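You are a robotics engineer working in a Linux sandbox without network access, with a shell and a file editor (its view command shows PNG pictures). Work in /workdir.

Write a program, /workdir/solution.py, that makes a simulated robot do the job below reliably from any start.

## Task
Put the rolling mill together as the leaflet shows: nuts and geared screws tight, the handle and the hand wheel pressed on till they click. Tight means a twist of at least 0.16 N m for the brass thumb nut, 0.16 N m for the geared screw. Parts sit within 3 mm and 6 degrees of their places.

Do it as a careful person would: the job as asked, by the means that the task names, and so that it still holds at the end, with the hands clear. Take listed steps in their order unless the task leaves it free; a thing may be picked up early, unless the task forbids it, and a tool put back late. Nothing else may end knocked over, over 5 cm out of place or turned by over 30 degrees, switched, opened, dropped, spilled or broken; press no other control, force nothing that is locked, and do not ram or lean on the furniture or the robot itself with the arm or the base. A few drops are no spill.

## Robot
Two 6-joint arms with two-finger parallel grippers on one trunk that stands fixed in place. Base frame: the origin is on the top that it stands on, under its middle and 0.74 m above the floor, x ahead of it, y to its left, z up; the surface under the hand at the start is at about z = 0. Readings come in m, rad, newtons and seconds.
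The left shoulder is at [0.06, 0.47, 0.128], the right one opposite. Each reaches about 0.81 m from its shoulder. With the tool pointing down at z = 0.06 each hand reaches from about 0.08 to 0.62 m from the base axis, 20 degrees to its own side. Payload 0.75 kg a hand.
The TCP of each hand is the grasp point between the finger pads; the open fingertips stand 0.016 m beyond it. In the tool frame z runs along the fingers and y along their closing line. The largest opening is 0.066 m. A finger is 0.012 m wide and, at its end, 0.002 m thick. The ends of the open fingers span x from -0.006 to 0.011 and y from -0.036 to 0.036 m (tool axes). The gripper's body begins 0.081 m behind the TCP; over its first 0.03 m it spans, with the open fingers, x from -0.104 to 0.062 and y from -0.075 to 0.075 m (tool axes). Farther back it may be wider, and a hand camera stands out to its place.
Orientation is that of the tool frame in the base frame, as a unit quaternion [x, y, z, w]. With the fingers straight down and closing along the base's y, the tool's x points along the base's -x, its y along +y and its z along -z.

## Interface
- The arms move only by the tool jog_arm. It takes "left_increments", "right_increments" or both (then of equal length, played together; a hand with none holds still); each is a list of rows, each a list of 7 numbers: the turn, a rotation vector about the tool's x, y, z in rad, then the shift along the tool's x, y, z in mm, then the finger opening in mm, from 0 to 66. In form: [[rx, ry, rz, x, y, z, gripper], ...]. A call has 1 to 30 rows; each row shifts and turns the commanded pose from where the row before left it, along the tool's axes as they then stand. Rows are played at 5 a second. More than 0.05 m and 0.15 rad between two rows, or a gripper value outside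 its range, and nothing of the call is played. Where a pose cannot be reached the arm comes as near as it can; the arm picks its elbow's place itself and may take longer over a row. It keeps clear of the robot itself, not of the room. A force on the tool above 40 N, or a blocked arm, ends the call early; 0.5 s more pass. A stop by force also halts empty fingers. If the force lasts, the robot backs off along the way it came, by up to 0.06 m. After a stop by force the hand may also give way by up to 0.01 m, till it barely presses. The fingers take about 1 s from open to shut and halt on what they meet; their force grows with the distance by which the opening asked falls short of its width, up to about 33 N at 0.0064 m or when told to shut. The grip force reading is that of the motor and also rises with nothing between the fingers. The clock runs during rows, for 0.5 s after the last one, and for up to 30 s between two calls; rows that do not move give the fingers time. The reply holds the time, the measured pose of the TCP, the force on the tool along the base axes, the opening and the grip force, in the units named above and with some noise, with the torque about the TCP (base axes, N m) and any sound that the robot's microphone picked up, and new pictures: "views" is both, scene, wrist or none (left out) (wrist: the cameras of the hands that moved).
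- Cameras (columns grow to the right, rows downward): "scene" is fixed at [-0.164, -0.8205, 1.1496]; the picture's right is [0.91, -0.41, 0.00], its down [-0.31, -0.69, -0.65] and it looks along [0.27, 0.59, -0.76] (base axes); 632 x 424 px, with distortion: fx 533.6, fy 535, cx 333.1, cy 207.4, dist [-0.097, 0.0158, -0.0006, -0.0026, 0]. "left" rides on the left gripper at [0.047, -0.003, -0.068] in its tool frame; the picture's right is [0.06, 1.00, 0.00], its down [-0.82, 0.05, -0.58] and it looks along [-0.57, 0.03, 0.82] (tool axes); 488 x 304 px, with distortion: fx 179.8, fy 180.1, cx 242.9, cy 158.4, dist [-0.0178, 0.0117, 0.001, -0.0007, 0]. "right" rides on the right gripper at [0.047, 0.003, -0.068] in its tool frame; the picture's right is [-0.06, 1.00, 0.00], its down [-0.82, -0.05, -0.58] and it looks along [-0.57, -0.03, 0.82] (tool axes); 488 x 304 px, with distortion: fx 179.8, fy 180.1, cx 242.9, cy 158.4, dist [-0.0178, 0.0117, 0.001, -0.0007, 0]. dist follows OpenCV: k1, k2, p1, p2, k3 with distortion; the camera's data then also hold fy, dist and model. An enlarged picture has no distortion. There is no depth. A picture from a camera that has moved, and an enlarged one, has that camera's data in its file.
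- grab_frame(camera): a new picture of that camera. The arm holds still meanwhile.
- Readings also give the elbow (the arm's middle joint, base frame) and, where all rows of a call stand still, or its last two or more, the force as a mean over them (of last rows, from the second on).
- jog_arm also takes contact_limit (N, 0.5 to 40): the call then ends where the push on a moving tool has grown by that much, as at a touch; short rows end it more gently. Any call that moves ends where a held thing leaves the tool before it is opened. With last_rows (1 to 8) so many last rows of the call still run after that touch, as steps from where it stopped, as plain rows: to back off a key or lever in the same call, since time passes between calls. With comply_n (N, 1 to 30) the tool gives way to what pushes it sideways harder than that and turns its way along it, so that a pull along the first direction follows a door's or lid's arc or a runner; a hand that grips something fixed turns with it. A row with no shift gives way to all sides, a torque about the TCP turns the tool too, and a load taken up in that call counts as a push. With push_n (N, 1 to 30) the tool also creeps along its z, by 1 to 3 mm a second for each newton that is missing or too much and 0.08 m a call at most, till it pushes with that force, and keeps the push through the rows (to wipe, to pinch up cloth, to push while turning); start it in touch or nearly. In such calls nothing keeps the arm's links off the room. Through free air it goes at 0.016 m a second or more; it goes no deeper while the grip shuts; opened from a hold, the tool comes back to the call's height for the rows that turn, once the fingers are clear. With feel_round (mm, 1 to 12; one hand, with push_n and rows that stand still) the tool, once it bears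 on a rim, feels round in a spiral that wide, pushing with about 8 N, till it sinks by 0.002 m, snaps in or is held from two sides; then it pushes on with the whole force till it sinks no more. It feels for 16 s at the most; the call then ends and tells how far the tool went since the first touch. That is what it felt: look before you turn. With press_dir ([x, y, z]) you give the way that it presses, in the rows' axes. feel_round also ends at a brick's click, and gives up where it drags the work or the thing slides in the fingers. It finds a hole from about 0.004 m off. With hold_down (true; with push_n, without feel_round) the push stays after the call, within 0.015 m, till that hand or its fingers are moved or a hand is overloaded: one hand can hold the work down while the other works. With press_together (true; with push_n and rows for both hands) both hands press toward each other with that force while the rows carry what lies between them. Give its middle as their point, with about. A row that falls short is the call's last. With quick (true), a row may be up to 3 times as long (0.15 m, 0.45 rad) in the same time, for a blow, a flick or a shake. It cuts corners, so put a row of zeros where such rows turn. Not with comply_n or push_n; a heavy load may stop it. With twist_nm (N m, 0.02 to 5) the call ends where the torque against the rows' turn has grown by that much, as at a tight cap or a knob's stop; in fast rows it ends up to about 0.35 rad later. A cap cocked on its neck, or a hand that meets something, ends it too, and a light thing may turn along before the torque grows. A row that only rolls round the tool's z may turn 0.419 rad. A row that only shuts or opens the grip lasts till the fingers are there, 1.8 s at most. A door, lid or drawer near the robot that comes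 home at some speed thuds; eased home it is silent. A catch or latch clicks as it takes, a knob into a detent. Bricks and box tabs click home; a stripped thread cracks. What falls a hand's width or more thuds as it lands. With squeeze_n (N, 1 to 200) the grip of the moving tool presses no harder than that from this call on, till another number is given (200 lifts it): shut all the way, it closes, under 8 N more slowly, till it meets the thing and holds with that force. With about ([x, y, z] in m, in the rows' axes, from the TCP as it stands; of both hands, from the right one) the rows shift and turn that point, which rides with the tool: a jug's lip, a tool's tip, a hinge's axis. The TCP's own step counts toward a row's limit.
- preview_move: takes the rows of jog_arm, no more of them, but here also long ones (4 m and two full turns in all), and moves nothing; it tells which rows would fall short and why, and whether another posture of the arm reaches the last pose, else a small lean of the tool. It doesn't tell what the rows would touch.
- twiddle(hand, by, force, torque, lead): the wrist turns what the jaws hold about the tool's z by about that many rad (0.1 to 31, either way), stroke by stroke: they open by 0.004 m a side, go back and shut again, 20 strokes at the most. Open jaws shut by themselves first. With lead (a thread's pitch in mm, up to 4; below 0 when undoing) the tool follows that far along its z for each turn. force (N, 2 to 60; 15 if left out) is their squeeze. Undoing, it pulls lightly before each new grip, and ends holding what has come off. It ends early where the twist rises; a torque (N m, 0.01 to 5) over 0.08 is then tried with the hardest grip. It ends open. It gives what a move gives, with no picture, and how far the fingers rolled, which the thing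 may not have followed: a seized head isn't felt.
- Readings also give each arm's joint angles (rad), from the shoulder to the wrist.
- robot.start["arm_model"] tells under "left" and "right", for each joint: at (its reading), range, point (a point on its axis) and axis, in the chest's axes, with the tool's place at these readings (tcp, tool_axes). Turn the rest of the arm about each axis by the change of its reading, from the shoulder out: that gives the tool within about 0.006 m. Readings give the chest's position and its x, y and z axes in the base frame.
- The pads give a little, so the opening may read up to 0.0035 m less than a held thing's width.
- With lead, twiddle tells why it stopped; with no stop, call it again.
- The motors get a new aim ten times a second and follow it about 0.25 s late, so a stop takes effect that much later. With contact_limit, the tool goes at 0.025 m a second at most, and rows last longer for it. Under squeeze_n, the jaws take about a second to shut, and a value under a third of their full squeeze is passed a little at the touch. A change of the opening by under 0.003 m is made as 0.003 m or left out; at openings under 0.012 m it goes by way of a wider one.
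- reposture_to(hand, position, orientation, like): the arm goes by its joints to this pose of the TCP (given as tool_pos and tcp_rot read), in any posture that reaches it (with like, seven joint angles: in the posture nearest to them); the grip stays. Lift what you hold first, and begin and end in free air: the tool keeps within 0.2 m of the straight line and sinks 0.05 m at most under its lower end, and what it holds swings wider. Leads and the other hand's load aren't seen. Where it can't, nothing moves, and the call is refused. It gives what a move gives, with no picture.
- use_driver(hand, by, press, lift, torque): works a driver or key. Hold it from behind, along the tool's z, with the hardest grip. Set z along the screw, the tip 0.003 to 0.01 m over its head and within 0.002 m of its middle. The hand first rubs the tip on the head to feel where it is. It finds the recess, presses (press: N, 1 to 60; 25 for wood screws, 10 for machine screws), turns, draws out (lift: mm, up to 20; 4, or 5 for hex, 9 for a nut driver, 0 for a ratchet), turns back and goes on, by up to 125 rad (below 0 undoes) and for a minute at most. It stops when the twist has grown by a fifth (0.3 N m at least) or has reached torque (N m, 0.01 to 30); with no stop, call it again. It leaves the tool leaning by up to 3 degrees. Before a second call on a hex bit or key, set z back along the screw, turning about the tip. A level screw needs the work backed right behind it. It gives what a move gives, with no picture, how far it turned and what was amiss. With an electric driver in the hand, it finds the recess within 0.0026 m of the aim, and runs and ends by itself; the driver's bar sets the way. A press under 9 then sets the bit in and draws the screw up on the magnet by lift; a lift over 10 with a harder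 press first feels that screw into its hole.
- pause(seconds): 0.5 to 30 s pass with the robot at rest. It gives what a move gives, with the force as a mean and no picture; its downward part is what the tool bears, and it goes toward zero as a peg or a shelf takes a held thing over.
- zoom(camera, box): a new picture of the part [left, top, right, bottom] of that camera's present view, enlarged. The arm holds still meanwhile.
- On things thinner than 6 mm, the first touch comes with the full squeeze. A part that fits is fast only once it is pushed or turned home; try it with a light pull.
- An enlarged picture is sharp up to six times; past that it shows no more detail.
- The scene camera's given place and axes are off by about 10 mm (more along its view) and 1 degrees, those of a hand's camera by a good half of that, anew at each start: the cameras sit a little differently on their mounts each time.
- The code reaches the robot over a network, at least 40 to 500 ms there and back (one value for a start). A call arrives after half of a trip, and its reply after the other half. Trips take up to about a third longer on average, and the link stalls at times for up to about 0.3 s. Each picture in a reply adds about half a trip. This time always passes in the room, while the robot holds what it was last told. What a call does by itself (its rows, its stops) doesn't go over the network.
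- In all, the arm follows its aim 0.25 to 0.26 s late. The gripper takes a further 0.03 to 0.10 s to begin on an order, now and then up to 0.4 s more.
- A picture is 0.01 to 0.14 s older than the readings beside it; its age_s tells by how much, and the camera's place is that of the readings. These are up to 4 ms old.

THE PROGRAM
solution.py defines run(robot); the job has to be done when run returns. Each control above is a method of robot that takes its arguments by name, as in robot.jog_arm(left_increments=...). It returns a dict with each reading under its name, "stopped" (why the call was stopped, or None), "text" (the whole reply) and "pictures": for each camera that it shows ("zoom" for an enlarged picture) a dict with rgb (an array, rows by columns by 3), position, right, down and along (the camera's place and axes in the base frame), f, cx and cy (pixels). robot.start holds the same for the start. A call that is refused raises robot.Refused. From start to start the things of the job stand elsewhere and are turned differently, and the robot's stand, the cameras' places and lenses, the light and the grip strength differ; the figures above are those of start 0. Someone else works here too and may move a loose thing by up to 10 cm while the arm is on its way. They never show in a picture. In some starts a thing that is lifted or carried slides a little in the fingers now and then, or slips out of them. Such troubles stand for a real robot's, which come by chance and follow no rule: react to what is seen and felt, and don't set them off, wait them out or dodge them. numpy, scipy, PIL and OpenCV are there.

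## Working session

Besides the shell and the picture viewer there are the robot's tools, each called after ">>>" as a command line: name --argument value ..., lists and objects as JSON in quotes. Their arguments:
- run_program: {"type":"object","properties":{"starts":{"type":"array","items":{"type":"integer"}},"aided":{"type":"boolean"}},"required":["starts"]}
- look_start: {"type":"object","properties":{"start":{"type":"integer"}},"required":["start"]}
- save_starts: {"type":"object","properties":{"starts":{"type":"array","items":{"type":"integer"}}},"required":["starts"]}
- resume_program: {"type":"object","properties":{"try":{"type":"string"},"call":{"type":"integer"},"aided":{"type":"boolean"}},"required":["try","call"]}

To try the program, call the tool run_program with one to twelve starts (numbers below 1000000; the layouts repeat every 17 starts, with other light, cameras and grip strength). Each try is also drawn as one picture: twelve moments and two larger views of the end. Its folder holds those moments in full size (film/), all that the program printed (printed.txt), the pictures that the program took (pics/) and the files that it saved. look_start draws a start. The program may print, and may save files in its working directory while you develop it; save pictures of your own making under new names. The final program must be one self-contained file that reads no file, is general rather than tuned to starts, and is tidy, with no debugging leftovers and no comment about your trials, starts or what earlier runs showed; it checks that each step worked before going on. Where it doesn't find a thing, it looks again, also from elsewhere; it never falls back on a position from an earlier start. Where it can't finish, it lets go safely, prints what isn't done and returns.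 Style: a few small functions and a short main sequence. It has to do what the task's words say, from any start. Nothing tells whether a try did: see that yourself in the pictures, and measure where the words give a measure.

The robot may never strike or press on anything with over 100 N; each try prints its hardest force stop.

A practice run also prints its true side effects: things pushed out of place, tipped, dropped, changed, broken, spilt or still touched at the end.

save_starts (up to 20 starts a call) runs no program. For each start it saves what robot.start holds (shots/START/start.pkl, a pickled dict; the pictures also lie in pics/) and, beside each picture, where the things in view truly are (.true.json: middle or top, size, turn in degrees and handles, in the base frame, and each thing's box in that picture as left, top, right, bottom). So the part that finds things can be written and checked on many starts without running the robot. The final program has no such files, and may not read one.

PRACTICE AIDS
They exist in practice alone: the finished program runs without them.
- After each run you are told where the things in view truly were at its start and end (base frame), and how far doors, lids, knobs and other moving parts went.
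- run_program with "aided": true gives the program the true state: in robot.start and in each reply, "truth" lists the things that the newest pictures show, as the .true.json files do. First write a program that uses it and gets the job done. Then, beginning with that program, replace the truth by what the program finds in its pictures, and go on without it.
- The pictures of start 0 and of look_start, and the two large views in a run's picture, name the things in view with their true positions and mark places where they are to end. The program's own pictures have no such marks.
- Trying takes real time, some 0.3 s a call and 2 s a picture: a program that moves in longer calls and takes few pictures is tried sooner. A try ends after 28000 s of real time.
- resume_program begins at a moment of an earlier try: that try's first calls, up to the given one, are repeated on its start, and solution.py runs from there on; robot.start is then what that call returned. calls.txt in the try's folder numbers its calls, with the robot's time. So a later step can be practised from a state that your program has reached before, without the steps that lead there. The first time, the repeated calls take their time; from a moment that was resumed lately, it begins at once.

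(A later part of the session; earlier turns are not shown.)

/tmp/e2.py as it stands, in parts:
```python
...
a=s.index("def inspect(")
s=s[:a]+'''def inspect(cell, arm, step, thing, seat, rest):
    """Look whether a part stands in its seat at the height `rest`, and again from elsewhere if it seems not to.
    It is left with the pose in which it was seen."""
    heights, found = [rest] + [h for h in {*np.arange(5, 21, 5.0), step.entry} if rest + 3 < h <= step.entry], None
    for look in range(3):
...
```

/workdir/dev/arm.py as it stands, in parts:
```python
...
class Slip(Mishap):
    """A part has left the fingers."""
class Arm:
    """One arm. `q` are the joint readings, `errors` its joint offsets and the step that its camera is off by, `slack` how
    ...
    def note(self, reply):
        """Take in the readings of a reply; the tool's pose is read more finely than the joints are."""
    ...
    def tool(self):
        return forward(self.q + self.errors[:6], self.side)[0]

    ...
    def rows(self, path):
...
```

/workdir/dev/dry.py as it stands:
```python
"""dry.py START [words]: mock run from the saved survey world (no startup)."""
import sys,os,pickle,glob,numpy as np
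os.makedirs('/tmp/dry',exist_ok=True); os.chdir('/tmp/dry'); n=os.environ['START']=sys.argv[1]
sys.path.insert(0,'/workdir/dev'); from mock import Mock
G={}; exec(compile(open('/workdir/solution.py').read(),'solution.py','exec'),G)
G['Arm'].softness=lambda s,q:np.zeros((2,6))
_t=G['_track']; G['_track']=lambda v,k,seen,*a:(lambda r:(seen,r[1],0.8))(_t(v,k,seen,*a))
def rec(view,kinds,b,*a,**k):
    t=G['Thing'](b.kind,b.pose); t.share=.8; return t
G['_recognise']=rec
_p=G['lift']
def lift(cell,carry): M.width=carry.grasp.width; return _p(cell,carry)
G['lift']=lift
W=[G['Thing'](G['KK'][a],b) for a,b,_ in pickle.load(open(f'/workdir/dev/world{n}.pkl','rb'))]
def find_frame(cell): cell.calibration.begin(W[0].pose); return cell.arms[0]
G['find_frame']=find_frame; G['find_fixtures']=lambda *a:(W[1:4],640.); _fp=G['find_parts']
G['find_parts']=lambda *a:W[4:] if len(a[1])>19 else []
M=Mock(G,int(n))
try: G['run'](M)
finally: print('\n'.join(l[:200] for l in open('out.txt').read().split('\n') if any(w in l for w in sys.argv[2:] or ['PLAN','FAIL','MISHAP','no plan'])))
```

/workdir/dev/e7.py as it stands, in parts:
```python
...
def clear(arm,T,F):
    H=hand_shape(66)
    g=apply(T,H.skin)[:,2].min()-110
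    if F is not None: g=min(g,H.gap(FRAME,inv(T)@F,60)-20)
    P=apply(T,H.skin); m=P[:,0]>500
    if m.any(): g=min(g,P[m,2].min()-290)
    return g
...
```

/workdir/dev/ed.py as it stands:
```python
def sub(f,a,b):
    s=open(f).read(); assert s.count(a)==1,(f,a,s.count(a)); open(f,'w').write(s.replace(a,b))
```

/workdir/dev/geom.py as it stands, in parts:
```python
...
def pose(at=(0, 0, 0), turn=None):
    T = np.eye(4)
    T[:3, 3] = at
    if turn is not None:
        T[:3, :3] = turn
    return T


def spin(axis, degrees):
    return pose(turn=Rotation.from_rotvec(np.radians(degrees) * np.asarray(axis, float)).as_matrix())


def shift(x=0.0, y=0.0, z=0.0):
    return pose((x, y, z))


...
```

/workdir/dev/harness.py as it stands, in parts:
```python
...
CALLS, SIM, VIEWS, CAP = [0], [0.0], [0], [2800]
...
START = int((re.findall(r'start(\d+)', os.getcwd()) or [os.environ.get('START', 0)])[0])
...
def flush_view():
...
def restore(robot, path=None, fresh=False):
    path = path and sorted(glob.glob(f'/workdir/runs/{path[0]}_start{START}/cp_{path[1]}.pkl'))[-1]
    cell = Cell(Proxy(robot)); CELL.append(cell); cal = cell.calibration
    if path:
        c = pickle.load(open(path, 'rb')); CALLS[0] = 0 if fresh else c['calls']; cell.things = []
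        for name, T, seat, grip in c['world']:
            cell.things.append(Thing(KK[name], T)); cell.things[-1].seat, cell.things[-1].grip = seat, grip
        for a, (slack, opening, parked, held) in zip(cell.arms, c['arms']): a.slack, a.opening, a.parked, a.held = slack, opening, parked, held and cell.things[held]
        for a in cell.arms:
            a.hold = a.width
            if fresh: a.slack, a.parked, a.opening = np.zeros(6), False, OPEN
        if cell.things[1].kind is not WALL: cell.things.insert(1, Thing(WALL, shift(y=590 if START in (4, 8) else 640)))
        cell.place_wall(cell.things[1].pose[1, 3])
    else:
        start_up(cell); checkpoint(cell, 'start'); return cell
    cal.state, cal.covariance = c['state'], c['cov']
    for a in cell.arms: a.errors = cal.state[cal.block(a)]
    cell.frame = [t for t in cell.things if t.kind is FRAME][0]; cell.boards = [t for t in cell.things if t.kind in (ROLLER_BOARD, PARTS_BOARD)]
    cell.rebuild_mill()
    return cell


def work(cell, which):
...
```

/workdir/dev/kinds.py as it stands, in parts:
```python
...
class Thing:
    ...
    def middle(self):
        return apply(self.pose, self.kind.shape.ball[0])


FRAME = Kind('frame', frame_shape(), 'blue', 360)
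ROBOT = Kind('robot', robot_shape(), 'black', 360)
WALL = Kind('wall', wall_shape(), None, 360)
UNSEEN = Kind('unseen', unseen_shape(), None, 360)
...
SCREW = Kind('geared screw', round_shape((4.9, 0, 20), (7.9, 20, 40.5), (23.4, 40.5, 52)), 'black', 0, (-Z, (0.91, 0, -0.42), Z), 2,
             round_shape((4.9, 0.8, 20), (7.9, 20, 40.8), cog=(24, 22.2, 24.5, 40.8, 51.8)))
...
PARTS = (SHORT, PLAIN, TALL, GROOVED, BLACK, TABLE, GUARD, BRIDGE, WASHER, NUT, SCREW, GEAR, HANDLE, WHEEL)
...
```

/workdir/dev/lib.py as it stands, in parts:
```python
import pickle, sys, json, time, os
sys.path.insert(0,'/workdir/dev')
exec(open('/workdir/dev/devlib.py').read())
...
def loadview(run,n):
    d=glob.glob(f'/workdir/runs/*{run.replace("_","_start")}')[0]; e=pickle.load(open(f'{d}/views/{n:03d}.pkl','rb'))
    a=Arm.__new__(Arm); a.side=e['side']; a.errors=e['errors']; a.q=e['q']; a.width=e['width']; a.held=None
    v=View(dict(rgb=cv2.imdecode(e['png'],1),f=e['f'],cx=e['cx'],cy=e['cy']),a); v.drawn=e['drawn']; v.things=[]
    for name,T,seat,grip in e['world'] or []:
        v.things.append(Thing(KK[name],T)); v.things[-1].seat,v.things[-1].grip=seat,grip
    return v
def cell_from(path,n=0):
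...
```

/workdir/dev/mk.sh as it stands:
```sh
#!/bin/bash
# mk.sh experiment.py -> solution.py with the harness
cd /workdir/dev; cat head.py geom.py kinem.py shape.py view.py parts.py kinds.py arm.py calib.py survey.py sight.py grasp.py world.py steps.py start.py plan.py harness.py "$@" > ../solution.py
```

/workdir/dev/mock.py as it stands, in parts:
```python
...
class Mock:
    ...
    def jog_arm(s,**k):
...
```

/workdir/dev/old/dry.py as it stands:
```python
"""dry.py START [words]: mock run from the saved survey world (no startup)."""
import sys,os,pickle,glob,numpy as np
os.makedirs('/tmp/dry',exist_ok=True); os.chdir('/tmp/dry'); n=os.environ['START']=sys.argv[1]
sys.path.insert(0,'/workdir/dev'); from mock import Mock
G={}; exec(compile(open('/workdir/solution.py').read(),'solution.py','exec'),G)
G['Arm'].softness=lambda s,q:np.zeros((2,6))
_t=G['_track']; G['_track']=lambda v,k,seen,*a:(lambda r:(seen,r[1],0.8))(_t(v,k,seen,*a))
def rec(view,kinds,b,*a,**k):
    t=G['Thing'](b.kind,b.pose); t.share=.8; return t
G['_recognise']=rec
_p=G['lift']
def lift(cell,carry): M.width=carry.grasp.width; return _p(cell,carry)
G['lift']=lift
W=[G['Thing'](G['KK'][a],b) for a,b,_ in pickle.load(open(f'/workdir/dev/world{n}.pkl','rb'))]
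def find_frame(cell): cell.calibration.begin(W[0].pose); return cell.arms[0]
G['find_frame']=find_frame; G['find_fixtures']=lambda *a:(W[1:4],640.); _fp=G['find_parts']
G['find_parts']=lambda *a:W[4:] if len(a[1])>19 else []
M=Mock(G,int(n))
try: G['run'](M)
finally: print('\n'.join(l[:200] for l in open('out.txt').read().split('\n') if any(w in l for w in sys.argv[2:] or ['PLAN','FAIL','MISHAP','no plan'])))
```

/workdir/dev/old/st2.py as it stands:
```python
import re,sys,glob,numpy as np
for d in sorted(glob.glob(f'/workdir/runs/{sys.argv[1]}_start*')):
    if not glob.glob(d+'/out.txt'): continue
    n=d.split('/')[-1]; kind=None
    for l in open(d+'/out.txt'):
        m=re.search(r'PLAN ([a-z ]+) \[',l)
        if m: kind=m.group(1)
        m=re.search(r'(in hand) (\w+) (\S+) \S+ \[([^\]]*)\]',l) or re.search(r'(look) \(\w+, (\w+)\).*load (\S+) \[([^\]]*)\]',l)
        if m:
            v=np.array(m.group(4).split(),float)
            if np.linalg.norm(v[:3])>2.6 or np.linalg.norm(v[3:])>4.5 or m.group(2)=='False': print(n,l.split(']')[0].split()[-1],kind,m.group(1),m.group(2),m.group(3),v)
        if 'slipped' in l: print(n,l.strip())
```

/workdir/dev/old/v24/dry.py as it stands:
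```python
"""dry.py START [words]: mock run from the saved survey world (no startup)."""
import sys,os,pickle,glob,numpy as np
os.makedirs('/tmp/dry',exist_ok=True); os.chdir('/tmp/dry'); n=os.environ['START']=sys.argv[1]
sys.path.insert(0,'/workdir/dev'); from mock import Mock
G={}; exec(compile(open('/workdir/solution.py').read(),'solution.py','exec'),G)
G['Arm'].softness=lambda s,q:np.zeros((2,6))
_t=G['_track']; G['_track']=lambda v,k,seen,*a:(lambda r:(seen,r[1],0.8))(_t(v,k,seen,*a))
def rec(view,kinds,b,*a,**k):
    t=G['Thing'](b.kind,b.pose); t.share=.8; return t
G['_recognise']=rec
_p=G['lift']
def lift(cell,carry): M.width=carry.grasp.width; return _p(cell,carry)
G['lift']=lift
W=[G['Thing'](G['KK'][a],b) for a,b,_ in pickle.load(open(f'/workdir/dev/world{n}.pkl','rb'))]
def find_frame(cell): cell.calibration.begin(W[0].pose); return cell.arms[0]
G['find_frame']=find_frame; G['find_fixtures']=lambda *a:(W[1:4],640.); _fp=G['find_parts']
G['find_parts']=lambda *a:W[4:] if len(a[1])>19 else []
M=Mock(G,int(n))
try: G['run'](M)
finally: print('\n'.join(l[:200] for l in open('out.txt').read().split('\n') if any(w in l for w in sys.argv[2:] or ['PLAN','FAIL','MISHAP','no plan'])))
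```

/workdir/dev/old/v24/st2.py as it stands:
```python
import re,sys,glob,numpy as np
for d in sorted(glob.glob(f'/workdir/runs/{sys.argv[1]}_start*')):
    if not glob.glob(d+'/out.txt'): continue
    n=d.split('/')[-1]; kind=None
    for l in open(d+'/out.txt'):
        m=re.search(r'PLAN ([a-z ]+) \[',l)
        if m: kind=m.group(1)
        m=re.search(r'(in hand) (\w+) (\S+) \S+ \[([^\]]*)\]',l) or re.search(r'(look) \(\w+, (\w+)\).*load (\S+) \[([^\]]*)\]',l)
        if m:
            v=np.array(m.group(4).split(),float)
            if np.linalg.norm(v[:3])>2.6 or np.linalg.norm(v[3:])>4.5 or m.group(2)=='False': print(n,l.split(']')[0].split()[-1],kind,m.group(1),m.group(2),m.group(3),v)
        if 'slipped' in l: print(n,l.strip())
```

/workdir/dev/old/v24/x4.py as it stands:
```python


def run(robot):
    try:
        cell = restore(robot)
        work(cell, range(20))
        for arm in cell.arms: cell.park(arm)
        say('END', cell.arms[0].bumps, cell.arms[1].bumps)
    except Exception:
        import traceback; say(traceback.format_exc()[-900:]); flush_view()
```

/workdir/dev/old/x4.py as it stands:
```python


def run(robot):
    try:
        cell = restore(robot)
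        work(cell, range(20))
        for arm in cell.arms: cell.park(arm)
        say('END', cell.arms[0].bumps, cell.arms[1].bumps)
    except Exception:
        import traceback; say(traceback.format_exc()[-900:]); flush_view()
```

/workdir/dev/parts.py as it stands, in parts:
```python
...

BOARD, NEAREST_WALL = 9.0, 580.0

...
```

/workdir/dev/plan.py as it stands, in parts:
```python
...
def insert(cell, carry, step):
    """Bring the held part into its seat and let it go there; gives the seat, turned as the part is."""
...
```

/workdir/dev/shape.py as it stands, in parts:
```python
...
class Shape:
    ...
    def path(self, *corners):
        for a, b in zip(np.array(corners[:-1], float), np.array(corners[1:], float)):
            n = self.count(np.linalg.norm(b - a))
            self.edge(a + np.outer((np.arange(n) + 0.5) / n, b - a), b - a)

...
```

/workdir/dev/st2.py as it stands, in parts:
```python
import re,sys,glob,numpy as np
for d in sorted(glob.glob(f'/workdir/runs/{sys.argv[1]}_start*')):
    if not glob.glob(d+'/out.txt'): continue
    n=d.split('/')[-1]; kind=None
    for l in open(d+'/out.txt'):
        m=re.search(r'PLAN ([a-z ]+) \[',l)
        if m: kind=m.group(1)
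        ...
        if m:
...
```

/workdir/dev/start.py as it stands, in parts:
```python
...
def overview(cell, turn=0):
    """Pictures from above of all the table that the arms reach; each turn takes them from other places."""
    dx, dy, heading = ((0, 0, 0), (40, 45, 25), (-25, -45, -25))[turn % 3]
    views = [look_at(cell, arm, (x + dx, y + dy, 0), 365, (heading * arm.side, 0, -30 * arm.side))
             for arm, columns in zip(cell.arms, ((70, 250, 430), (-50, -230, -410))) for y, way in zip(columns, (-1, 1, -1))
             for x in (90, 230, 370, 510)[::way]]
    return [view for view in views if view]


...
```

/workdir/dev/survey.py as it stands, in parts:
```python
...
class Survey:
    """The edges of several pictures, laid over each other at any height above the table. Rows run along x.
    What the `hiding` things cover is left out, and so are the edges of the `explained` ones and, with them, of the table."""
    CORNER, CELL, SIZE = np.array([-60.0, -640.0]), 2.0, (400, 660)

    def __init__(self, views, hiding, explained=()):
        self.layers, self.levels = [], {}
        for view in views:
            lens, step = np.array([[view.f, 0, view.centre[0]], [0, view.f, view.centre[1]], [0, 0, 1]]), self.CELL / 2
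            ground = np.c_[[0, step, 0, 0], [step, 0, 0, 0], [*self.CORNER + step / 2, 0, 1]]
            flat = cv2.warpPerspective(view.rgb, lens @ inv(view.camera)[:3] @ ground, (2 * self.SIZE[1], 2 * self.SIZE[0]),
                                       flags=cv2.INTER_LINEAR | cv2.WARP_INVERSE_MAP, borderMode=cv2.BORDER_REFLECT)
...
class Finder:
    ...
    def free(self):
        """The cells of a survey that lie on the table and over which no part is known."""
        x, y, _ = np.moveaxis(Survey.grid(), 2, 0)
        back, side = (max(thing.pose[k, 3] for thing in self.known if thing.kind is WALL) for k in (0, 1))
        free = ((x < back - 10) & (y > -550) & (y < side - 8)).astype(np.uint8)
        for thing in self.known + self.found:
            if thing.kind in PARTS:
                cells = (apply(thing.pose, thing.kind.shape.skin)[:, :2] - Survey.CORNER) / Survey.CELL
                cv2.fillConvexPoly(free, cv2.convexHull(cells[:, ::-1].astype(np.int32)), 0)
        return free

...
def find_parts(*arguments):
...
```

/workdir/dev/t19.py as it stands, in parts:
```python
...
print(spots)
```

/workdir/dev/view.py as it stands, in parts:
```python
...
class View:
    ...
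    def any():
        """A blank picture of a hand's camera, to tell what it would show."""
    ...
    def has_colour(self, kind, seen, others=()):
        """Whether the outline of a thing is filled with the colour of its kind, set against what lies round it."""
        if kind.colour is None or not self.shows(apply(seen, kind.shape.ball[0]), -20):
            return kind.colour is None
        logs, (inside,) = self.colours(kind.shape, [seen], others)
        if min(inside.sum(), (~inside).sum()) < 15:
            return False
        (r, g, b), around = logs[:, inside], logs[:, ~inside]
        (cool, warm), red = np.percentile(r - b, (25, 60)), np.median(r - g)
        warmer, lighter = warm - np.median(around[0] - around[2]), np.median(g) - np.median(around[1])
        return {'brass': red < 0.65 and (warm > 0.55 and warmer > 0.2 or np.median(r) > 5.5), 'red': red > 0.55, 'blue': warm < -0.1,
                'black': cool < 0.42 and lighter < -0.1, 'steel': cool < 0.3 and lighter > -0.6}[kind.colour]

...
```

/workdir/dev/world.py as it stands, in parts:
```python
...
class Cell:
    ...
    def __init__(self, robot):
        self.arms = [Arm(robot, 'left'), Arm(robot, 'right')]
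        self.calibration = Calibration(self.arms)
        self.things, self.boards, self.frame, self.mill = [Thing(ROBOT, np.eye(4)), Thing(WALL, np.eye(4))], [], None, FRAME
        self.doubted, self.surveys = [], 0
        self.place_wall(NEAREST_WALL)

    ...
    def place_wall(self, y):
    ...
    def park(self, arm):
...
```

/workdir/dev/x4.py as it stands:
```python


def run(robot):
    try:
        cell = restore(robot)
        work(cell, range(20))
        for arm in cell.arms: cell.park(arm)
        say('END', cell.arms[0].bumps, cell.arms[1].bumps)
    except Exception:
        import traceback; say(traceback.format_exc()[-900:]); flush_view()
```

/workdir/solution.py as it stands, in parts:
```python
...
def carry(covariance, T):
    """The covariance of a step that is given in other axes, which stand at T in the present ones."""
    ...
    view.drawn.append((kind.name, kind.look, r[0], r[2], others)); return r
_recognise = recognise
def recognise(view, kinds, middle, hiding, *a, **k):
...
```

View /workdir/pics/m.png

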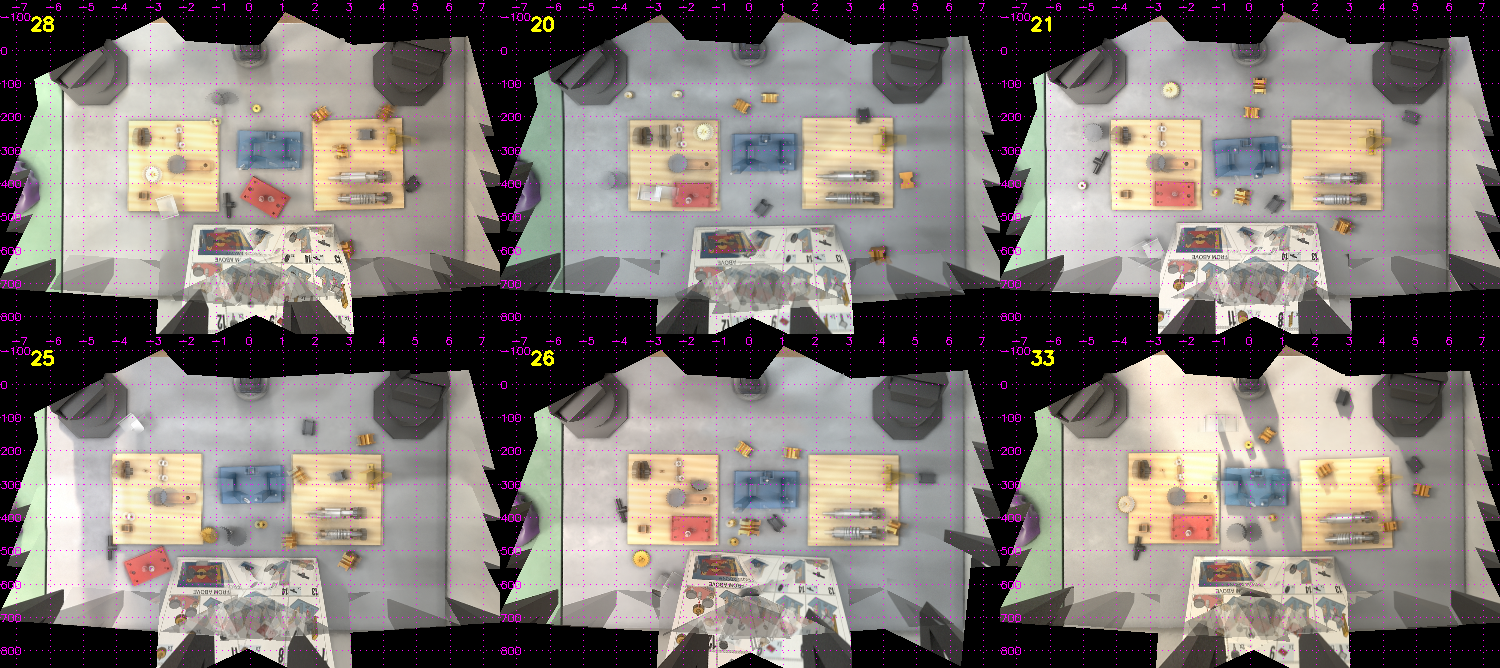

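```bash
cd /workdir/dev; export OMP_NUM_THREADS=1 OPENBLAS_NUM_THREADS=1; cat > /tmp/e.py <<'EOF'
import sys; sys.path.insert(0,'/workdir/dev')
from ed import sub
sub('parts.py','BOARD, NEAREST_WALL = 9.0, 580.0','BOARD, NEAREST_WALL, BACK_WALL, TOP_WIDTH = 9.0, 580.0, 730.0, 1200.0')
sub('survey.py','''back, side = (max(thing.pose[k, 3] for thing in self.known if thing.kind is WALL) for k in (0, 1))
        free = ((x < back - 10) & (y > -550) & (y < side - 8)).astype(np.uint8)''','''side = max(thing.pose[1, 3] for thing in self.known if thing.kind is WALL)
        free = ((x < BACK_WALL - 8) & (y > side - TOP_WIDTH) & (y < side - 8)).astype(np.uint8)''')
sub('survey.py','np.array([-60.0, -640.0]), 2.0, (400, 660)','np.array([-60.0, -640.0]), 2.0, (400, 660)')
sub('world.py','''        self.things, self.boards, self.frame, self.mill = [Thing(ROBOT, np.eye(4)), Thing(WALL, np.eye(4))], [], None, FRAME
        self.doubted, self.surveys = [], 0
''','''        self.things = [Thing(ROBOT, np.eye(4)), Thing(WALL, np.eye(4)), Thing(WALL, shift(BACK_WALL, 400) @ spin(Z, -90))]
        self.boards, self.frame, self.mill, self.doubted, self.surveys = [], None, FRAME, [], 0
''')
sub('start.py','for x in (90, 230, 370, 510)[::way]]','for x in (90, 230, 370, 510, 630)[:5 if turn else 4][::way]]')
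sub('harness.py','''        cell.place_wall(cell.things[1].pose[1, 3])''','''        if cell.things[2].kind is not WALL: cell.things.insert(2, Thing(WALL, shift(BACK_WALL, 400) @ spin(Z, -90)))
        cell.place_wall(cell.things[1].pose[1, 3])''')
sub('lib.py','''    cell.place_wall(cell.things[1].pose[1, 3])''','''    if cell.things[2].kind is not WALL: cell.things.insert(2, Thing(WALL, shift(BACK_WALL, 400) @ spin(Z, -90)))
    cell.place_wall(cell.things[1].pose[1, 3])''')
sub('view.py',"'black': cool < 0.42 and lighter < -0.1,","'black': cool < 0.42 and lighter < (0.15 if kind is SCREW else -0.1),")
EOF
python3 /tmp/e.py; sed -i 's/, 100)\]/, 150)]/' t18.py; (time python3 t18.py) 2>&1 | cut -c1-400 & (python3 t19.py | cut -c1-900); wait
```

```text
[[   0.2    -0.38    0.9   204.09]
 [   0.75    0.65    0.11 -382.12]
 [  -0.63    0.66    0.41   10.61]
 [   0.      0.      0.      1.  ]] [ 233.93 -378.58   24.24]
weigh at truth 0.7616799528123198 [1, 1, 1, 1]
972 19.801580905914307 top 0.35213083 0.2696986 0.2243904
[(22, 0.31, 7.0, 9.0), (35, 0.3, 6.0, 13.0), (38, 0.29, 6.0, 12.0), (47, 0.29, 6.0, 26.0), (49, 0.29, 8.0, 14.0), (80, 0.28, 3.0, 26.0)]
[(21, 4.0, 9.0, np.float64(0.69)), (31, 2.0, 13.0, np.float64(0.66)), (34, 3.0, 12.0, np.float64(0.74)), (41, 4.0, 26.0, np.float64(0.46)), (43, 4.0, 14.0, np.float64(0.73))]
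rss 288
weigh at truth 0.7046537258678581 [1, 1, 1]
972 19.610409259796143 top 0.29542458 0.25648028 0.23038769
[(20, 0.27, 6.0, 13.0), (49, 0.26, 6.0, 9.0), (56, 0.26, 6.0, 26.0), (124, 0.25, 9.0, 14.0), (135, 0.25, 6.0, 26.0), (144, 0.25, 12.0, 18.0)]
[(19, 2.0, 13.0, np.float64(0.52)), (44, 2.0, 9.0, np.float64(0.72)), (50, 3.0, 26.0, np.float64(0.51)), (59, 16.0, 27.0, np.float64(0.38))]
rss 387
weigh at truth 0.7429366458455902 [0, 1, 1, 1]
972 25.79692554473877 top 0.32069567 0.26413086 0.2407336
[(5, 0.31, 8.0, 14.0), (6, 0.31, 6.0, 9.0), (13, 0.3, 6.0, 13.0), (15, 0.3, 12.0, 26.0), (62, 0.27, 8.0, 12.0), (224, 0.25, 7.0, 29.0), (341, 0.24, 7.0, 26.0)]
[(3, 4.0, 14.0, np.float64(0.69)), (4, 4.0, 9.0, np.float64(0.5)), (9, 2.0, 13.0, np.float64(0.44)), (11, 11.0, 26.0, np.float64(0.45))]
rss 401

real	1m24.640s
user	1m22.810s
sys	0m0.443s
import 85 85 1
views 142 142 1
survey 236 286 5
del 185 286 5
fixtures 189 290 22
holders 189 290 23
tilted brass gear [ 261. -410.   16.] 0.66 0.66 2
rest 189 290 72
odd 273 290 100
[[array([ 227., -343.,   33.]), 0.35, 50], [array([405., 315.,  51.]), 0.35, 10], [array([347., 341.,  47.]), 0.35, 18], [array([401., 283.,  51.]), 0.35, 12], [array([353., 313.,  47.]), 0.35, 3], [array([409., 349.,  47.]), 0.34, 9], [array([277., 391.,  35.]), 0.34, 11], [array([ 235., -413.,   47.]), 0.31, 5], [array([ 237., -381.,   30.]), 0.31, 29], [array([ 427., -333.,   47.]), 0.3, 4], [array([465., 295.,  47.]), 0.3, 5], [array([347., 257.,  47.]), 0.28, 2], [array([321., 329.,  51.]), 0.28, 1], [array([465., 371.,  47.]), 0.28, 2], [array([ 143., -403.,   34.]), 0.27, 6], [array([ 37., 557.,  34.]), 0.27, 2], [array([359., 363.,  38.]), 0.27, 1], [array([293., 313.,  51.]), 0.27, 1], [array([ 287., -345.,   51.]), 0.27, 3], [array([245., 285.,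  34.]), 0.26, 4], [array([333., 371.,  46.]), 0.26, 1], [array([229., 323.,  38.]), 0.26, 2], [array([ 461., -313.,   34.]), 0.26, 2], 
```

```bash
cd /workdir/dev; export OMP_NUM_THREADS=1 OPENBLAS_NUM_THREADS=1; cat > t20.py <<'EOF'
"""t20.py run start ...: find_parts on the first overview, against the run's own result"""
from lib import *
say=lambda *a:None
run=sys.argv[1]
for n in map(int,sys.argv[2:]):
    c=cell_from(f'/workdir/runs/{run}_start{n}/cp_start.pkl',n%17)
    V=[v for k in range(14,42) if (v:=loadview(f'{run}_{n}',k)) and abs(v.f-323)<5 and any(t.kind is UNSEEN for t in v.things)][-24:]
    t=time.time(); found=find_parts(V,[k for k in PARTS for _ in range(k.count)],[t for t in c.things if t.kind not in PARTS],c.boards,())
    old=[t for t in c.things if t.kind in PARTS]
    diff=lambda A,B:[(a.kind.name,a.middle.round().tolist(),round(float(a.share),2)) for a in A if not any(b.kind is a.kind and np.linalg.norm(a.middle-b.middle)<6 for b in B)]
    print(n,len(found),round(time.time()-t),'new',diff(found,old),'gone',diff(old,found),flush=True)
EOF
(python3 t20.py 023 20 21 22 23 25 26 > /tmp/a.txt 2>&1 &) ; (python3 t20.py 023 27 28 29 31 33 > /tmp/b.txt 2>&1 &); python3 st2.py 023 | cut -c1-220; grep -h -B3 -A6 -E "slipped" ../runs/023_start*/out.txt | sed -E 's/ +/ /g' | cut -c1-200 | head -70
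```

```text
023_start20 v171 thumb nut in hand True 0.85 [ 0.1 -0.9  0.7 -6.   0.3  0. ]
023_start22 v214 thumb nut in hand True 0.7 [ 0.1  2.2  0.6  6.1  0.2 -0. ]
023_start26 [93 165s v41] MISHAP the short bearing slipped out of the fingers [209. 124.  65.]
023_start26 v75 tall bearing look True 0.9 [-0.   1.5 -2.4  1.3  0.   0.1]
023_start26 [277 582s v109] MISHAP the pressure block slipped out of the fingers [283. 531.  51.]
023_start26 v144 bridge look True 0.98 [ 0.2  0.  -5.6  0.  -0.2  1. ]
023_start28 [191 414s v78] MISHAP the tall bearing slipped out of the fingers [593. 306. 233.]
023_start29 v62 short bearing in hand True 0.96 [-0.1 -0.9 -3.9  0.9  0.3 -0.1]
023_start29 v143 bridge in hand True 0.94 [ 0.6  0.1 -2.9  0.2  0.1 -0. ]
023_start29 [369 716s v143] SLIP the bridge slipped out of the fingers [321.43 267.92  37.3 ]
023_start29 [369 716s v143] MISHAP the bridge slipped out of the fingers [ 576. -263.  191.]
023_start29 v193 geared screw look True 0.64 [ 0.7 16.7  2.  21.3 -1.  -0.2]
023_start29 v215 geared screw look True 0.83 [-0.3  0.3 -3.3  0.2  0.3  0. ]
023_start31 [266 557s v109] SLIP the pressure block slipped out of the fingers [-198.08  170.46   90.64]
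023_start31 [266 557s v109] MISHAP the pressure block slipped out of the fingers [467. 190. 209.]
023_start31 v190 geared screw look True 0.77 [ 0.4  1.4 -4.8  0.9 -0.4  0. ]
023_start33 v188 geared screw look True 0.8 [-0.   0.9 -4.3  0.6 -0.  -0. ]
023_start33 v205 handle in hand True 0.8 [-0.1 -3.7  1.8 -2.3  1.1 -0.1]
[91 160s v41] at part 0.92 [-1.3 0.1 -0.1 -0.1 -0.2 -0.1] [ 0.5 -0.4 -1.8]
[92 162s v41] gripped 28.6 of 29.2 force 33.1
[93 165s v41] > jog_arm stopped in row 6 (left hand): the held thing left the tool; the commanded pose is now the measured one
[93 165s v41] MISHAP the short bearing slipped out of the fingers [209. 124. 65.]
[99 179s v43] search 0 [('short bearing', [202.0, 123.0, 11.0], np.float64(0.96), 0)]
[99 179s v43] PLAN short bearing [202. 123. 11.] left 0.9 w 29.2 tilt 8 8 drop 14.0 direct
[101 202s v44] identify short bearing ('short bearing', 0.86, array([ 0.96, 0.29, -0.13]), 1)
[106 216s v45] at part 0.9 [-1.5 -0.9 0.2 -0. -0.5 -0. ] [ 0.9 -1.3 -1.4]
[107 218s v45] gripped 28.6 of 29.2 force 33.6
[109 221s v46] in hand True 0.89 28.6 [-0.1 -0. -0.4 -0.1 -0. 0.1]
--
[275 578s v109] at part 0.86 [-0.7 0.1 -0.5 -0.2 -0.3 -0.5] [0.5 0.6 1.8]
[276 579s v109] gripped 28.6 of 29.2 force 33.1
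[277 582s v109] > jog_arm stopped in row 3 (left hand): the held thing left the tool; the commanded pose is now the measured one
[277 582s v109] MISHAP the pressure block slipped out of the fingers [283. 531. 51.]
[284 598s v111] search 0 [('pressure block', [282.0, 529.0, 9.0], np.float64(0.8), 1)]
[284 598s v111] PLAN pressure block [282. 529. 9.] left 1.4 w 29.2 tilt 8 8 drop 6.0 direct
[286 609s v112] identify pressure block ('pressure block', 0.84, array([-0.69, -0.04, -0. ]), 1)
[289 615s v113] at part 0.86 [-0.2 -0.5 1.2 -0.1 0. 0.5] [ 0.9 -0.4 1.9]
[290 616s v113] gripped 28.6 of 29.2 force 32.9
[292 619s v114] in hand True 0.9 28.6 [-0.1 -0.3 0.4 -0. -0.2 -0.6]
--
[188 407s v77] gripped 43.6 of 44 force 30.1
[190 411s v78] in hand True 1.0 43.6 [-0. -0. 1.2 0.1 -0.1 0.1]
[191 414s v78] > jog_arm stopped in row 6 (left hand): the held thing left the tool; the commanded pose is now the measured one
[191 414s v78] MISHAP the tall bearing slipped out of the fingers [593. 306. 233.]
[197 428s v80] odd tall bearing [([462.0, 237.0, 34.0], 0.54, 76), ([661.0, 304.0, 24.0], 0.47, 92), ([661.0, 304.0, 24.0], 0.47, 88), ([463.0, 314.0, 28.0], 0.46, 28), ([463.0, 330.0, 27.0], 0.46, 60
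[197 428s v80] search 0 []
[201 456s v82] odd tall bearing [([462.0, 237.0, 34.0], 0.49, 76), ([661.0, 305.0, 24.0], 0.46, 92), ([462.0, 235.0, 37.0], 0.43, 54), ([464.0, 233.0, 35.0], 0.42, 53), ([465.0, 233.0, 35.0], 0.41, 54
[201 456s v82] search 1 []
[250 570s v106] tilted brass gear [ 370. -296. 24.] 0.74 0.72 4
[250 570s v106] odd tall bearing [([261.0, 447.0, 26.0], 0.5, 84), ([441.0, -344.0, 20.0], 0.49, 90), ([304.0, 437.0, 26.0], 0.46, 87), ([226.0, 435.0, 33.0], 0.45, 87), ([229.0, 434.0, 27.0], 0.44, 8
--
[366 709s v142] gripped 15.2 of 16.1 force 33.1
[368 712s v143] in hand True 0.94 15.2 [ 0.6 0.1 -2.9 0.2 0.1 -0. ]
[369 716s v143] > jog_arm heard: thud stopped in row 8 (right hand): the held thing left the tool; the commanded pose is now the measured one
[369 716s v143] SLIP the bridge slipped out of the fingers [321.43 267.92 37.3 ]
[369 716s v143] MISHAP the bridge slipped out of the fingers [ 576. -263. 191.]
[375 726s v145] search 0 [('bridge', [579.0, -272.0, 21.0], np.float64(0.86), 0)]
[375 726s v145] PLAN bridge [ 579. -272. 21.] right 0.7 w 16.1 tilt 15 15 drop 0.0 direct
[377 730s v146] identify bridge ('bridge', 0.96, array([-0.33, 0.43, 0.27]), 0)
[382 737s v147] at part 0.99 [ 1.9 1.1 1.7 -0.3 0.5 -0.2] [-5.2 -1.3 0.8]
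[383 738s v147] gripped 15.2 of 16.1 force 33.4
[385 741s v148] in hand True 0.98 15.2 [-0.2 -0.1 -0.1 -0. -0.2 0.1]
--
[263 551s v108] gripped 28.5 of 29.2 force 33.2
[265 554s v109] in hand True 0.92 28.5 [-0. 0.3 -0.4 0.1 0.2 0.5]
[266 557s v109] > jog_arm heard: thud stopped in row 7 (left hand): the held thing left the tool; the commanded pose is now the measured one
[266 557s v109] SLIP the pressure block slipped out of the fingers [-198.08 170.46 90.64]
[266 557s v109] MISHAP the pressure block slipped out of the fingers [467. 190. 209.]
[272 573s v111] tilted pressure block [474. 189. 18.] 0.74 0.78 3
[272 573s v111] search 0 [('pressure block', [474.0, 189.0, 18.0], np.float64(0.74), 0)]
[272 573s v111] PLAN pressure block [474. 189. 18.] left 1.3 w 29.2 tilt 7 8 drop 6.0 direct
[274 581s v112] identify pressure block ('pressure block', 0.88, array([-0.09, 0.38, 0.19]), 1)
[279 589s v113] at part 0.87 [-0.3 0.2 0.1 0.1 0.1 -0. ] [ 1.5 -1.6 -2.1]
[280 591s v113] gripped 28.5 of 29.2 force 32.5
```

```bash
cd /workdir/dev; export OMP_NUM_THREADS=1 OPENBLAS_NUM_THREADS=1; cat > x6.py <<'EOF'

RNG = np.random.default_rng(START + SEED); ARMED = []; CAP[0] = 3100
_jog = Arm.jog
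def jog(self, rows, **options):
    if ARMED and self.held and len(rows) > 9 and not options:
        ARMED.clear(); k = int(RNG.integers(3, min(len(rows) - 2, 27))); name = self.held.kind.name
        full = [[float(v) for v in row] + [0.0 if i < k - 1 else min(66.0, self.hold + 8)] for i, row in enumerate(rows[:k + 2])]
        self.note(self.robot.jog_arm(**{self.name + '_increments': full}))
        self.note(self.robot.jog_arm(**{self.name + '_increments': [[0, 0, 0, 0, 0, 0, 0.0]] * 5}))
        r = self.robot.grab_frame(camera='scene'); tr = r.get('truth') or []; tr = tr['things'] if isinstance(tr, dict) else tr
        say('DROPPED', name, k, len(rows), self.tool[:3, 3].round(), [(t['name'], np.round(1000 * np.array(t.get('centre', [0]))).tolist(), np.round(1000 * np.array(t.get('size', [0]))).tolist()) for t in tr if name.split()[-1] in t['name']])
        raise Slip(f'the {name} slipped out of the fingers')
    return _jog(self, rows, **options)
Arm.jog = jog
def run(robot):
    try:
        cell = restore(robot, ('023', 'start'), True); skip = set()
        for k in range(20):
            ARMED[:] = [1] * (RNG.random() < (0.3 if k < 11 else 0.45))
            if k in skip: continue
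            n = sum(t.seat is not None for t in cell.things)
            work(cell, [k])
            if CAP[0] > 1e8: break
            if n == sum(t.seat is not None for t in cell.things):
                skip |= {0: {*range(1, 20)} - {8, 9}, 8: set(), 9: set(), 11: {13}, 12: {14}, 17: {18}}.get(k, {*range(k, 20)} - {8, 9} if k < 11 else set())
        for arm in cell.arms: cell.park(arm)
        say('END', cell.arms[0].bumps, cell.arms[1].bumps)
    except Exception:
        import traceback; say(traceback.format_exc()[-900:]); flush_view()
EOF
sed -i 's/START + SEED/START + 100/' x6.py; ./mk.sh x4.py; sleep 240; cat /tmp/a.txt /tmp/b.txt; head -c 600 ../shots/0/pics/*scene*.true.json
```

```text
tilted geared screw [ 345. -221.   39.] 0.68 0.36 9
20 20 42 new [] gone []
21 20 43 new [('geared screw', [246.0, -463.0, 26.0], 0.84)] gone []
tilted brass gear [ 261. -410.   16.] 0.66 0.66 2
odd feed table [([233.0, -381.0, 26.0], 0.77, 66), ([232.0, -381.0, 26.0], 0.76, 67), ([233.0, -381.0, 26.0], 0.76, 66), ([232.0, -381.0, 26.0], 0.75, 67), ([233.0, -382.0, 27.0], 0.57, 65)]
22 20 78 new [('feed table', [233.0, -381.0, 26.0], 0.77)] gone []
tilted geared screw [ 342. -225.   37.] 0.71 0.48 9
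tilted brass gear [ 138. -334.   15.] 0.74 0.69 5
23 20 42 new [] gone []
27 20 42 new [] gone []
tilted brass gear [ 371. -297.   24.] 0.75 0.8 5
odd pressure block [([401.0, 479.0, 13.0], 0.85, 19), ([402.0, 481.0, 10.0], 0.84, 18), ([262.0, -333.0, 29.0], 0.5, 75), ([257.0, -333.0, 28.0], 0.48, 104), ([262.0, -333.0, 28.0], 0.47, 103)]
28 20 86 new [] gone []
odd geared screw [([287.0, -67.0, 23.0], 0.75, 47), ([287.0, -67.0, 23.0], 0.74, 47), ([287.0, -67.0, 22.0], 0.73, 47), ([287.0, -66.0, 21.0], 0.71, 46), ([287.0, -66.0, 20.0], 0.64, 46)]
29 20 61 new [] gone []
31 20 37 new [] gone []
{"time_s": 0.0, "things": [{"name": "mill frame", "centre": [0.279, 0.048, 0.073], "size": [0.19, 0.11, 0.146], "yaw": -95.0, "tilt": 0, "foot_top_z": [0.0, 0.146], "box": [323, 160, 378, 237]}, {"name": "short bronze bearing", "centre": [0.15, 0.169, 0.011], "size": [0.029, 0.044, 0.022], "yaw": 75.0, "tilt": 0, "foot_top_z": [0.0, 0.022], "box": [285, 183, 302, 198]}, {"name": "tall bronze bearing", "centre": [0.424, -0.039, 0.018], "size": [0.029, 0.044, 0.035], "yaw": -80.0, "tilt": 0, "foot_top_z": [0.0, 0.035], "box": [413, 199, 425, 216]}, {"name": "black pressure block", "centre": [0.1
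```

```bash
cd /workdir/dev; export OMP_NUM_THREADS=1 OPENBLAS_NUM_THREADS=1; timeout 550 python3 dry.py 1 PLAN FAIL MISHAP 'no plan' Error 'handle turn' END Trace | cut -c1-150; cat /tmp/a.txt /tmp/b.txt | grep new
```

```text
[82 0s v38] PLAN short bearing [399.  78.  11.] left 1.0 w 29.2 tilt 8 8 drop 14.0 direct
[105 0s v47] PLAN short bearing [118. 153.  11.] left 0.5 w 29.2 tilt 8 8 drop 14.0 direct
[126 0s v56] PLAN plain roller [376. 307.  32.] left 0.9 w 32 tilt 7 8 drop 0.0 direct
[149 0s v65] PLAN tall bearing [438. 155.  17.] left 0.8 w 29.2 tilt 0 0 drop 0.0 direct
[171 0s v74] PLAN tall bearing [273. 284.  26.] left 1.1 w 29.2 tilt 8 8 drop 0.0 direct
[193 0s v83] PLAN grooved roller [439. 317.  32.] left 0.1 w 32 tilt 1 0 drop 0.0 direct
[216 0s v92] PLAN pressure block [133.  49.   9.] left 1.2 w 29.2 tilt 0 0 drop 6.0 direct
[240 0s v101] PLAN pressure block [320. 253.  18.] left 1.4 w 29.2 tilt 8 8 drop 6.0 direct
[262 0s v110] PLAN feed table [ 499. -415.   33.] right 0.9 w 53.6 tilt 8 8 drop 0.0 direct
[287 0s v119] PLAN gear guard [ 242. -356.   57.] right 0.0 w 44 tilt 0 0 drop 0.0 [125.  30.   0.]
[301 0s v123] PLAN gear guard [125.  30.  48.] left 0.2 w 44 tilt 0 0 drop 0.0 direct
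[324 0s v132] PLAN bridge [ 425. -175.   29.] right 0.7 w 16.1 tilt 15 15 drop 0.0 direct
[345 0s v139] PLAN washer [ 274. -216.   18.] right 2.5 w 17.6 tilt 15 15 drop 5.0 direct
[366 0s v146] PLAN washer [ 232. -215.   18.] right 1.5 w 17.6 tilt 0 0 drop 3.0 direct
[386 0s v153] PLAN thumb nut [187. -15.   7.] left 0.8 w 21.6 tilt 7 8 drop 7.5 direct
[854 0s v169] FAILED 13
[854 0s v169] PLAN thumb nut [  52. -242.    7.] right 0.8 w 21.6 tilt 0 0 drop 7.5 direct
[1321 0s v185] FAILED 14
[1321 0s v185] PLAN geared screw [172. -94.  26.] left 0.1 w 46.6 tilt 7 8 drop 9.5 direct
[1788 0s v201] FAILED 15
[1788 0s v201] PLAN geared screw [ 340. -224.   37.] right 0.1 w 46.6 tilt 1 0 drop 9.5 direct
[2255 0s v217] FAILED 16
[2255 0s v217] PLAN brass gear [ 277. -412.   15.] right 0.7 w 17.6 tilt 15 15 drop 0.0 direct
[2275 0s v224] PLAN handle [ 147. -193.    8.] right 6.9 w 17 tilt 15 75 drop 4.5 direct
[2301 0s v234]   handle turn -0.0 0.8 0.8
[2318 0s v239]   handle turn -0.0 0.8 0.8
[2335 0s v244]   handle turn -0.0 0.8 0.8
[2347 0s v246] FAILED 18
[2347 0s v246] PLAN hand wheel [ 253. -322.   37.] right 1.2 w 55.6 tilt 14 25 drop 3.5 direct
[2417 0s v262] FAILED 19
[2419 0s v262] END 0 0
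20 20 42 new [] gone []
21 20 43 new [('geared screw', [246.0, -463.0, 26.0], 0.84)] gone []
22 20 78 new [('feed table', [233.0, -381.0, 26.0], 0.77)] gone []
23 20 42 new [] gone []
25 20 59 new [] gone []
26 20 43 new [] gone []
27 20 42 new [] gone []
28 20 86 new [] gone []
29 20 61 new [] gone []
31 20 37 new [] gone []
33 20 44 new [] gone []
```

```bash
cd /workdir/dev; ./mk.sh x6.py; cat > /tmp/t.py <<'EOF'
import sys,os
os.makedirs('/tmp/dry',exist_ok=True); os.chdir('/tmp/dry'); os.environ['START']='20'
sys.path.insert(0,'/workdir/dev'); from mock import Mock
import numpy as np
G={}; exec(compile(open('/workdir/solution.py').read().replace('0.3 if k < 11','1 if k < 11').replace('for k in range(20):\n            ARMED','for k in range(1):\n            ARMED'),'solution.py','exec'),G)
G['Arm'].softness=lambda s,q:np.zeros((2,6))
_t=G['_track']; G['_track']=lambda v,k,seen,*a:(lambda r:(seen,r[1],0.8))(_t(v,k,seen,*a))
def rec(view,kinds,b,*a,**k):
    t=G['Thing'](b.kind,b.pose); t.share=.8; return t
G['_recognise']=rec
_p=G['lift']
def lift(cell,carry): M.width=carry.grasp.width; return _p(cell,carry)
G['lift']=lift; G['find_parts']=lambda *a:[]
Mock.grab_frame=lambda s,camera:dict(text='',truth=[dict(name='short bronze bearing',centre=[0,0,0],size=[1,1,1])])
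M=Mock(G,3); G['run'](M); print(open('out.txt').read()[:3000])
EOF
OMP_NUM_THREADS=1 python3 /tmp/t.py | cut -c1-170
```

```text
[0 0s v0] STEP 0
[0 0s v0] PLAN short bearing [143.  55.  11.] left 0.9 w 29.2 tilt 7 8 drop 14.0 direct
[3 0s v1]   identify short bearing ('short bearing', 0.8, array([0., 0., 0.]), 0)
[6 0s v2]   at part 0.8 [-0.  0.  0. -0. -0. -0.] [ 0.5  0.5 -0.5]
[7 0s v2]   gripped 29.2 of 29.2 force 0.1
[9 0s v3]   in hand True 0.8 29.2 [-0.  0.  0. -0. -0. -0.]
[12 0s v3]    > grab_frame 
[12 0s v3] DROPPED short bearing 8 29 [165.  55. 221.] [('short bronze bearing', [0, 0, 0], [1000, 1000, 1000])]
[12 0s v3] SLIP the short bearing slipped out of the fingers [  31.19 -139.35  161.38]
[12 0s v3] MISHAP the short bearing slipped out of the fingers [165.  55. 221.]
[16 0s v4]   set down [ 0.   0.1 -3.   0.  -0.  -0. ] [ 0.5  0.5 -0.5]
[24 0s v6] search 0 []
[29 0s v8] search 1 []
[90 0s v38] survey 1 [] missing ['short bearing']
[90 0s v38] PLAN short bearing [168. -27.  11.] left 1.0 w 29.2 tilt 8 8 drop 14.0 direct
[93 0s v39]   identify short bearing ('short bearing', 0.8, array([0., 0., 0.]), 0)
[96 0s v40]   at part 0.8 [-0.  0. -0. -0. -0.  0.] [ 0.5  0.5 -0.5]
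[97 0s v40]   gripped 29.2 of 29.2 force 0.1
[99 0s v41]   in hand True 0.8 29.2 [ 0. -0.  0. -0. -0. -0.]
[102 0s v43]   look (True, True) mill 0.8 [ 0.  0.  0. -0. -0.  0.] load 0.8 [ 0. -0.  0. -0. -0. -0.] [ -0.   0. 126.]
[105 0s v45]   look (True, True) mill 0.8 [ 0.  0.  0.  0.  0. -0.] load 0.8 [ 0. -0.  0. -0. -0.  0.] [-0. -0. 96.]
[106 0s v45]   near [-0. -0. 87.] 0.0
[107 0s v45]   sink [ 0.  0. 77.] to 77 [ 0.5  0.5 -0.5]
[108 0s v45]   sink [-0.   0.  12.5] to 12.5 [ 0.5  0.5 -0.5]
[113 0s v47]      guesses [(0.8, [-0.0, 0.0, 0.0]), (0.8, [-0.0, 0.0, 5.0]), (0.8, [-0.0, 0.0, 10.0]), (0.8, [-0.0, -0.0, 15.0]), (0.8, [0.0, -0.0, 84.0]), (0.8, [-0.0, -
[113 0s v47]   inspect 0.8 [-0.  0.  0.] [ 0. -0. -0.]
[113 0s v47] checkpoint 0
[113 0s v47] cpu 2.9
[115 0s v47] END 0 0
```

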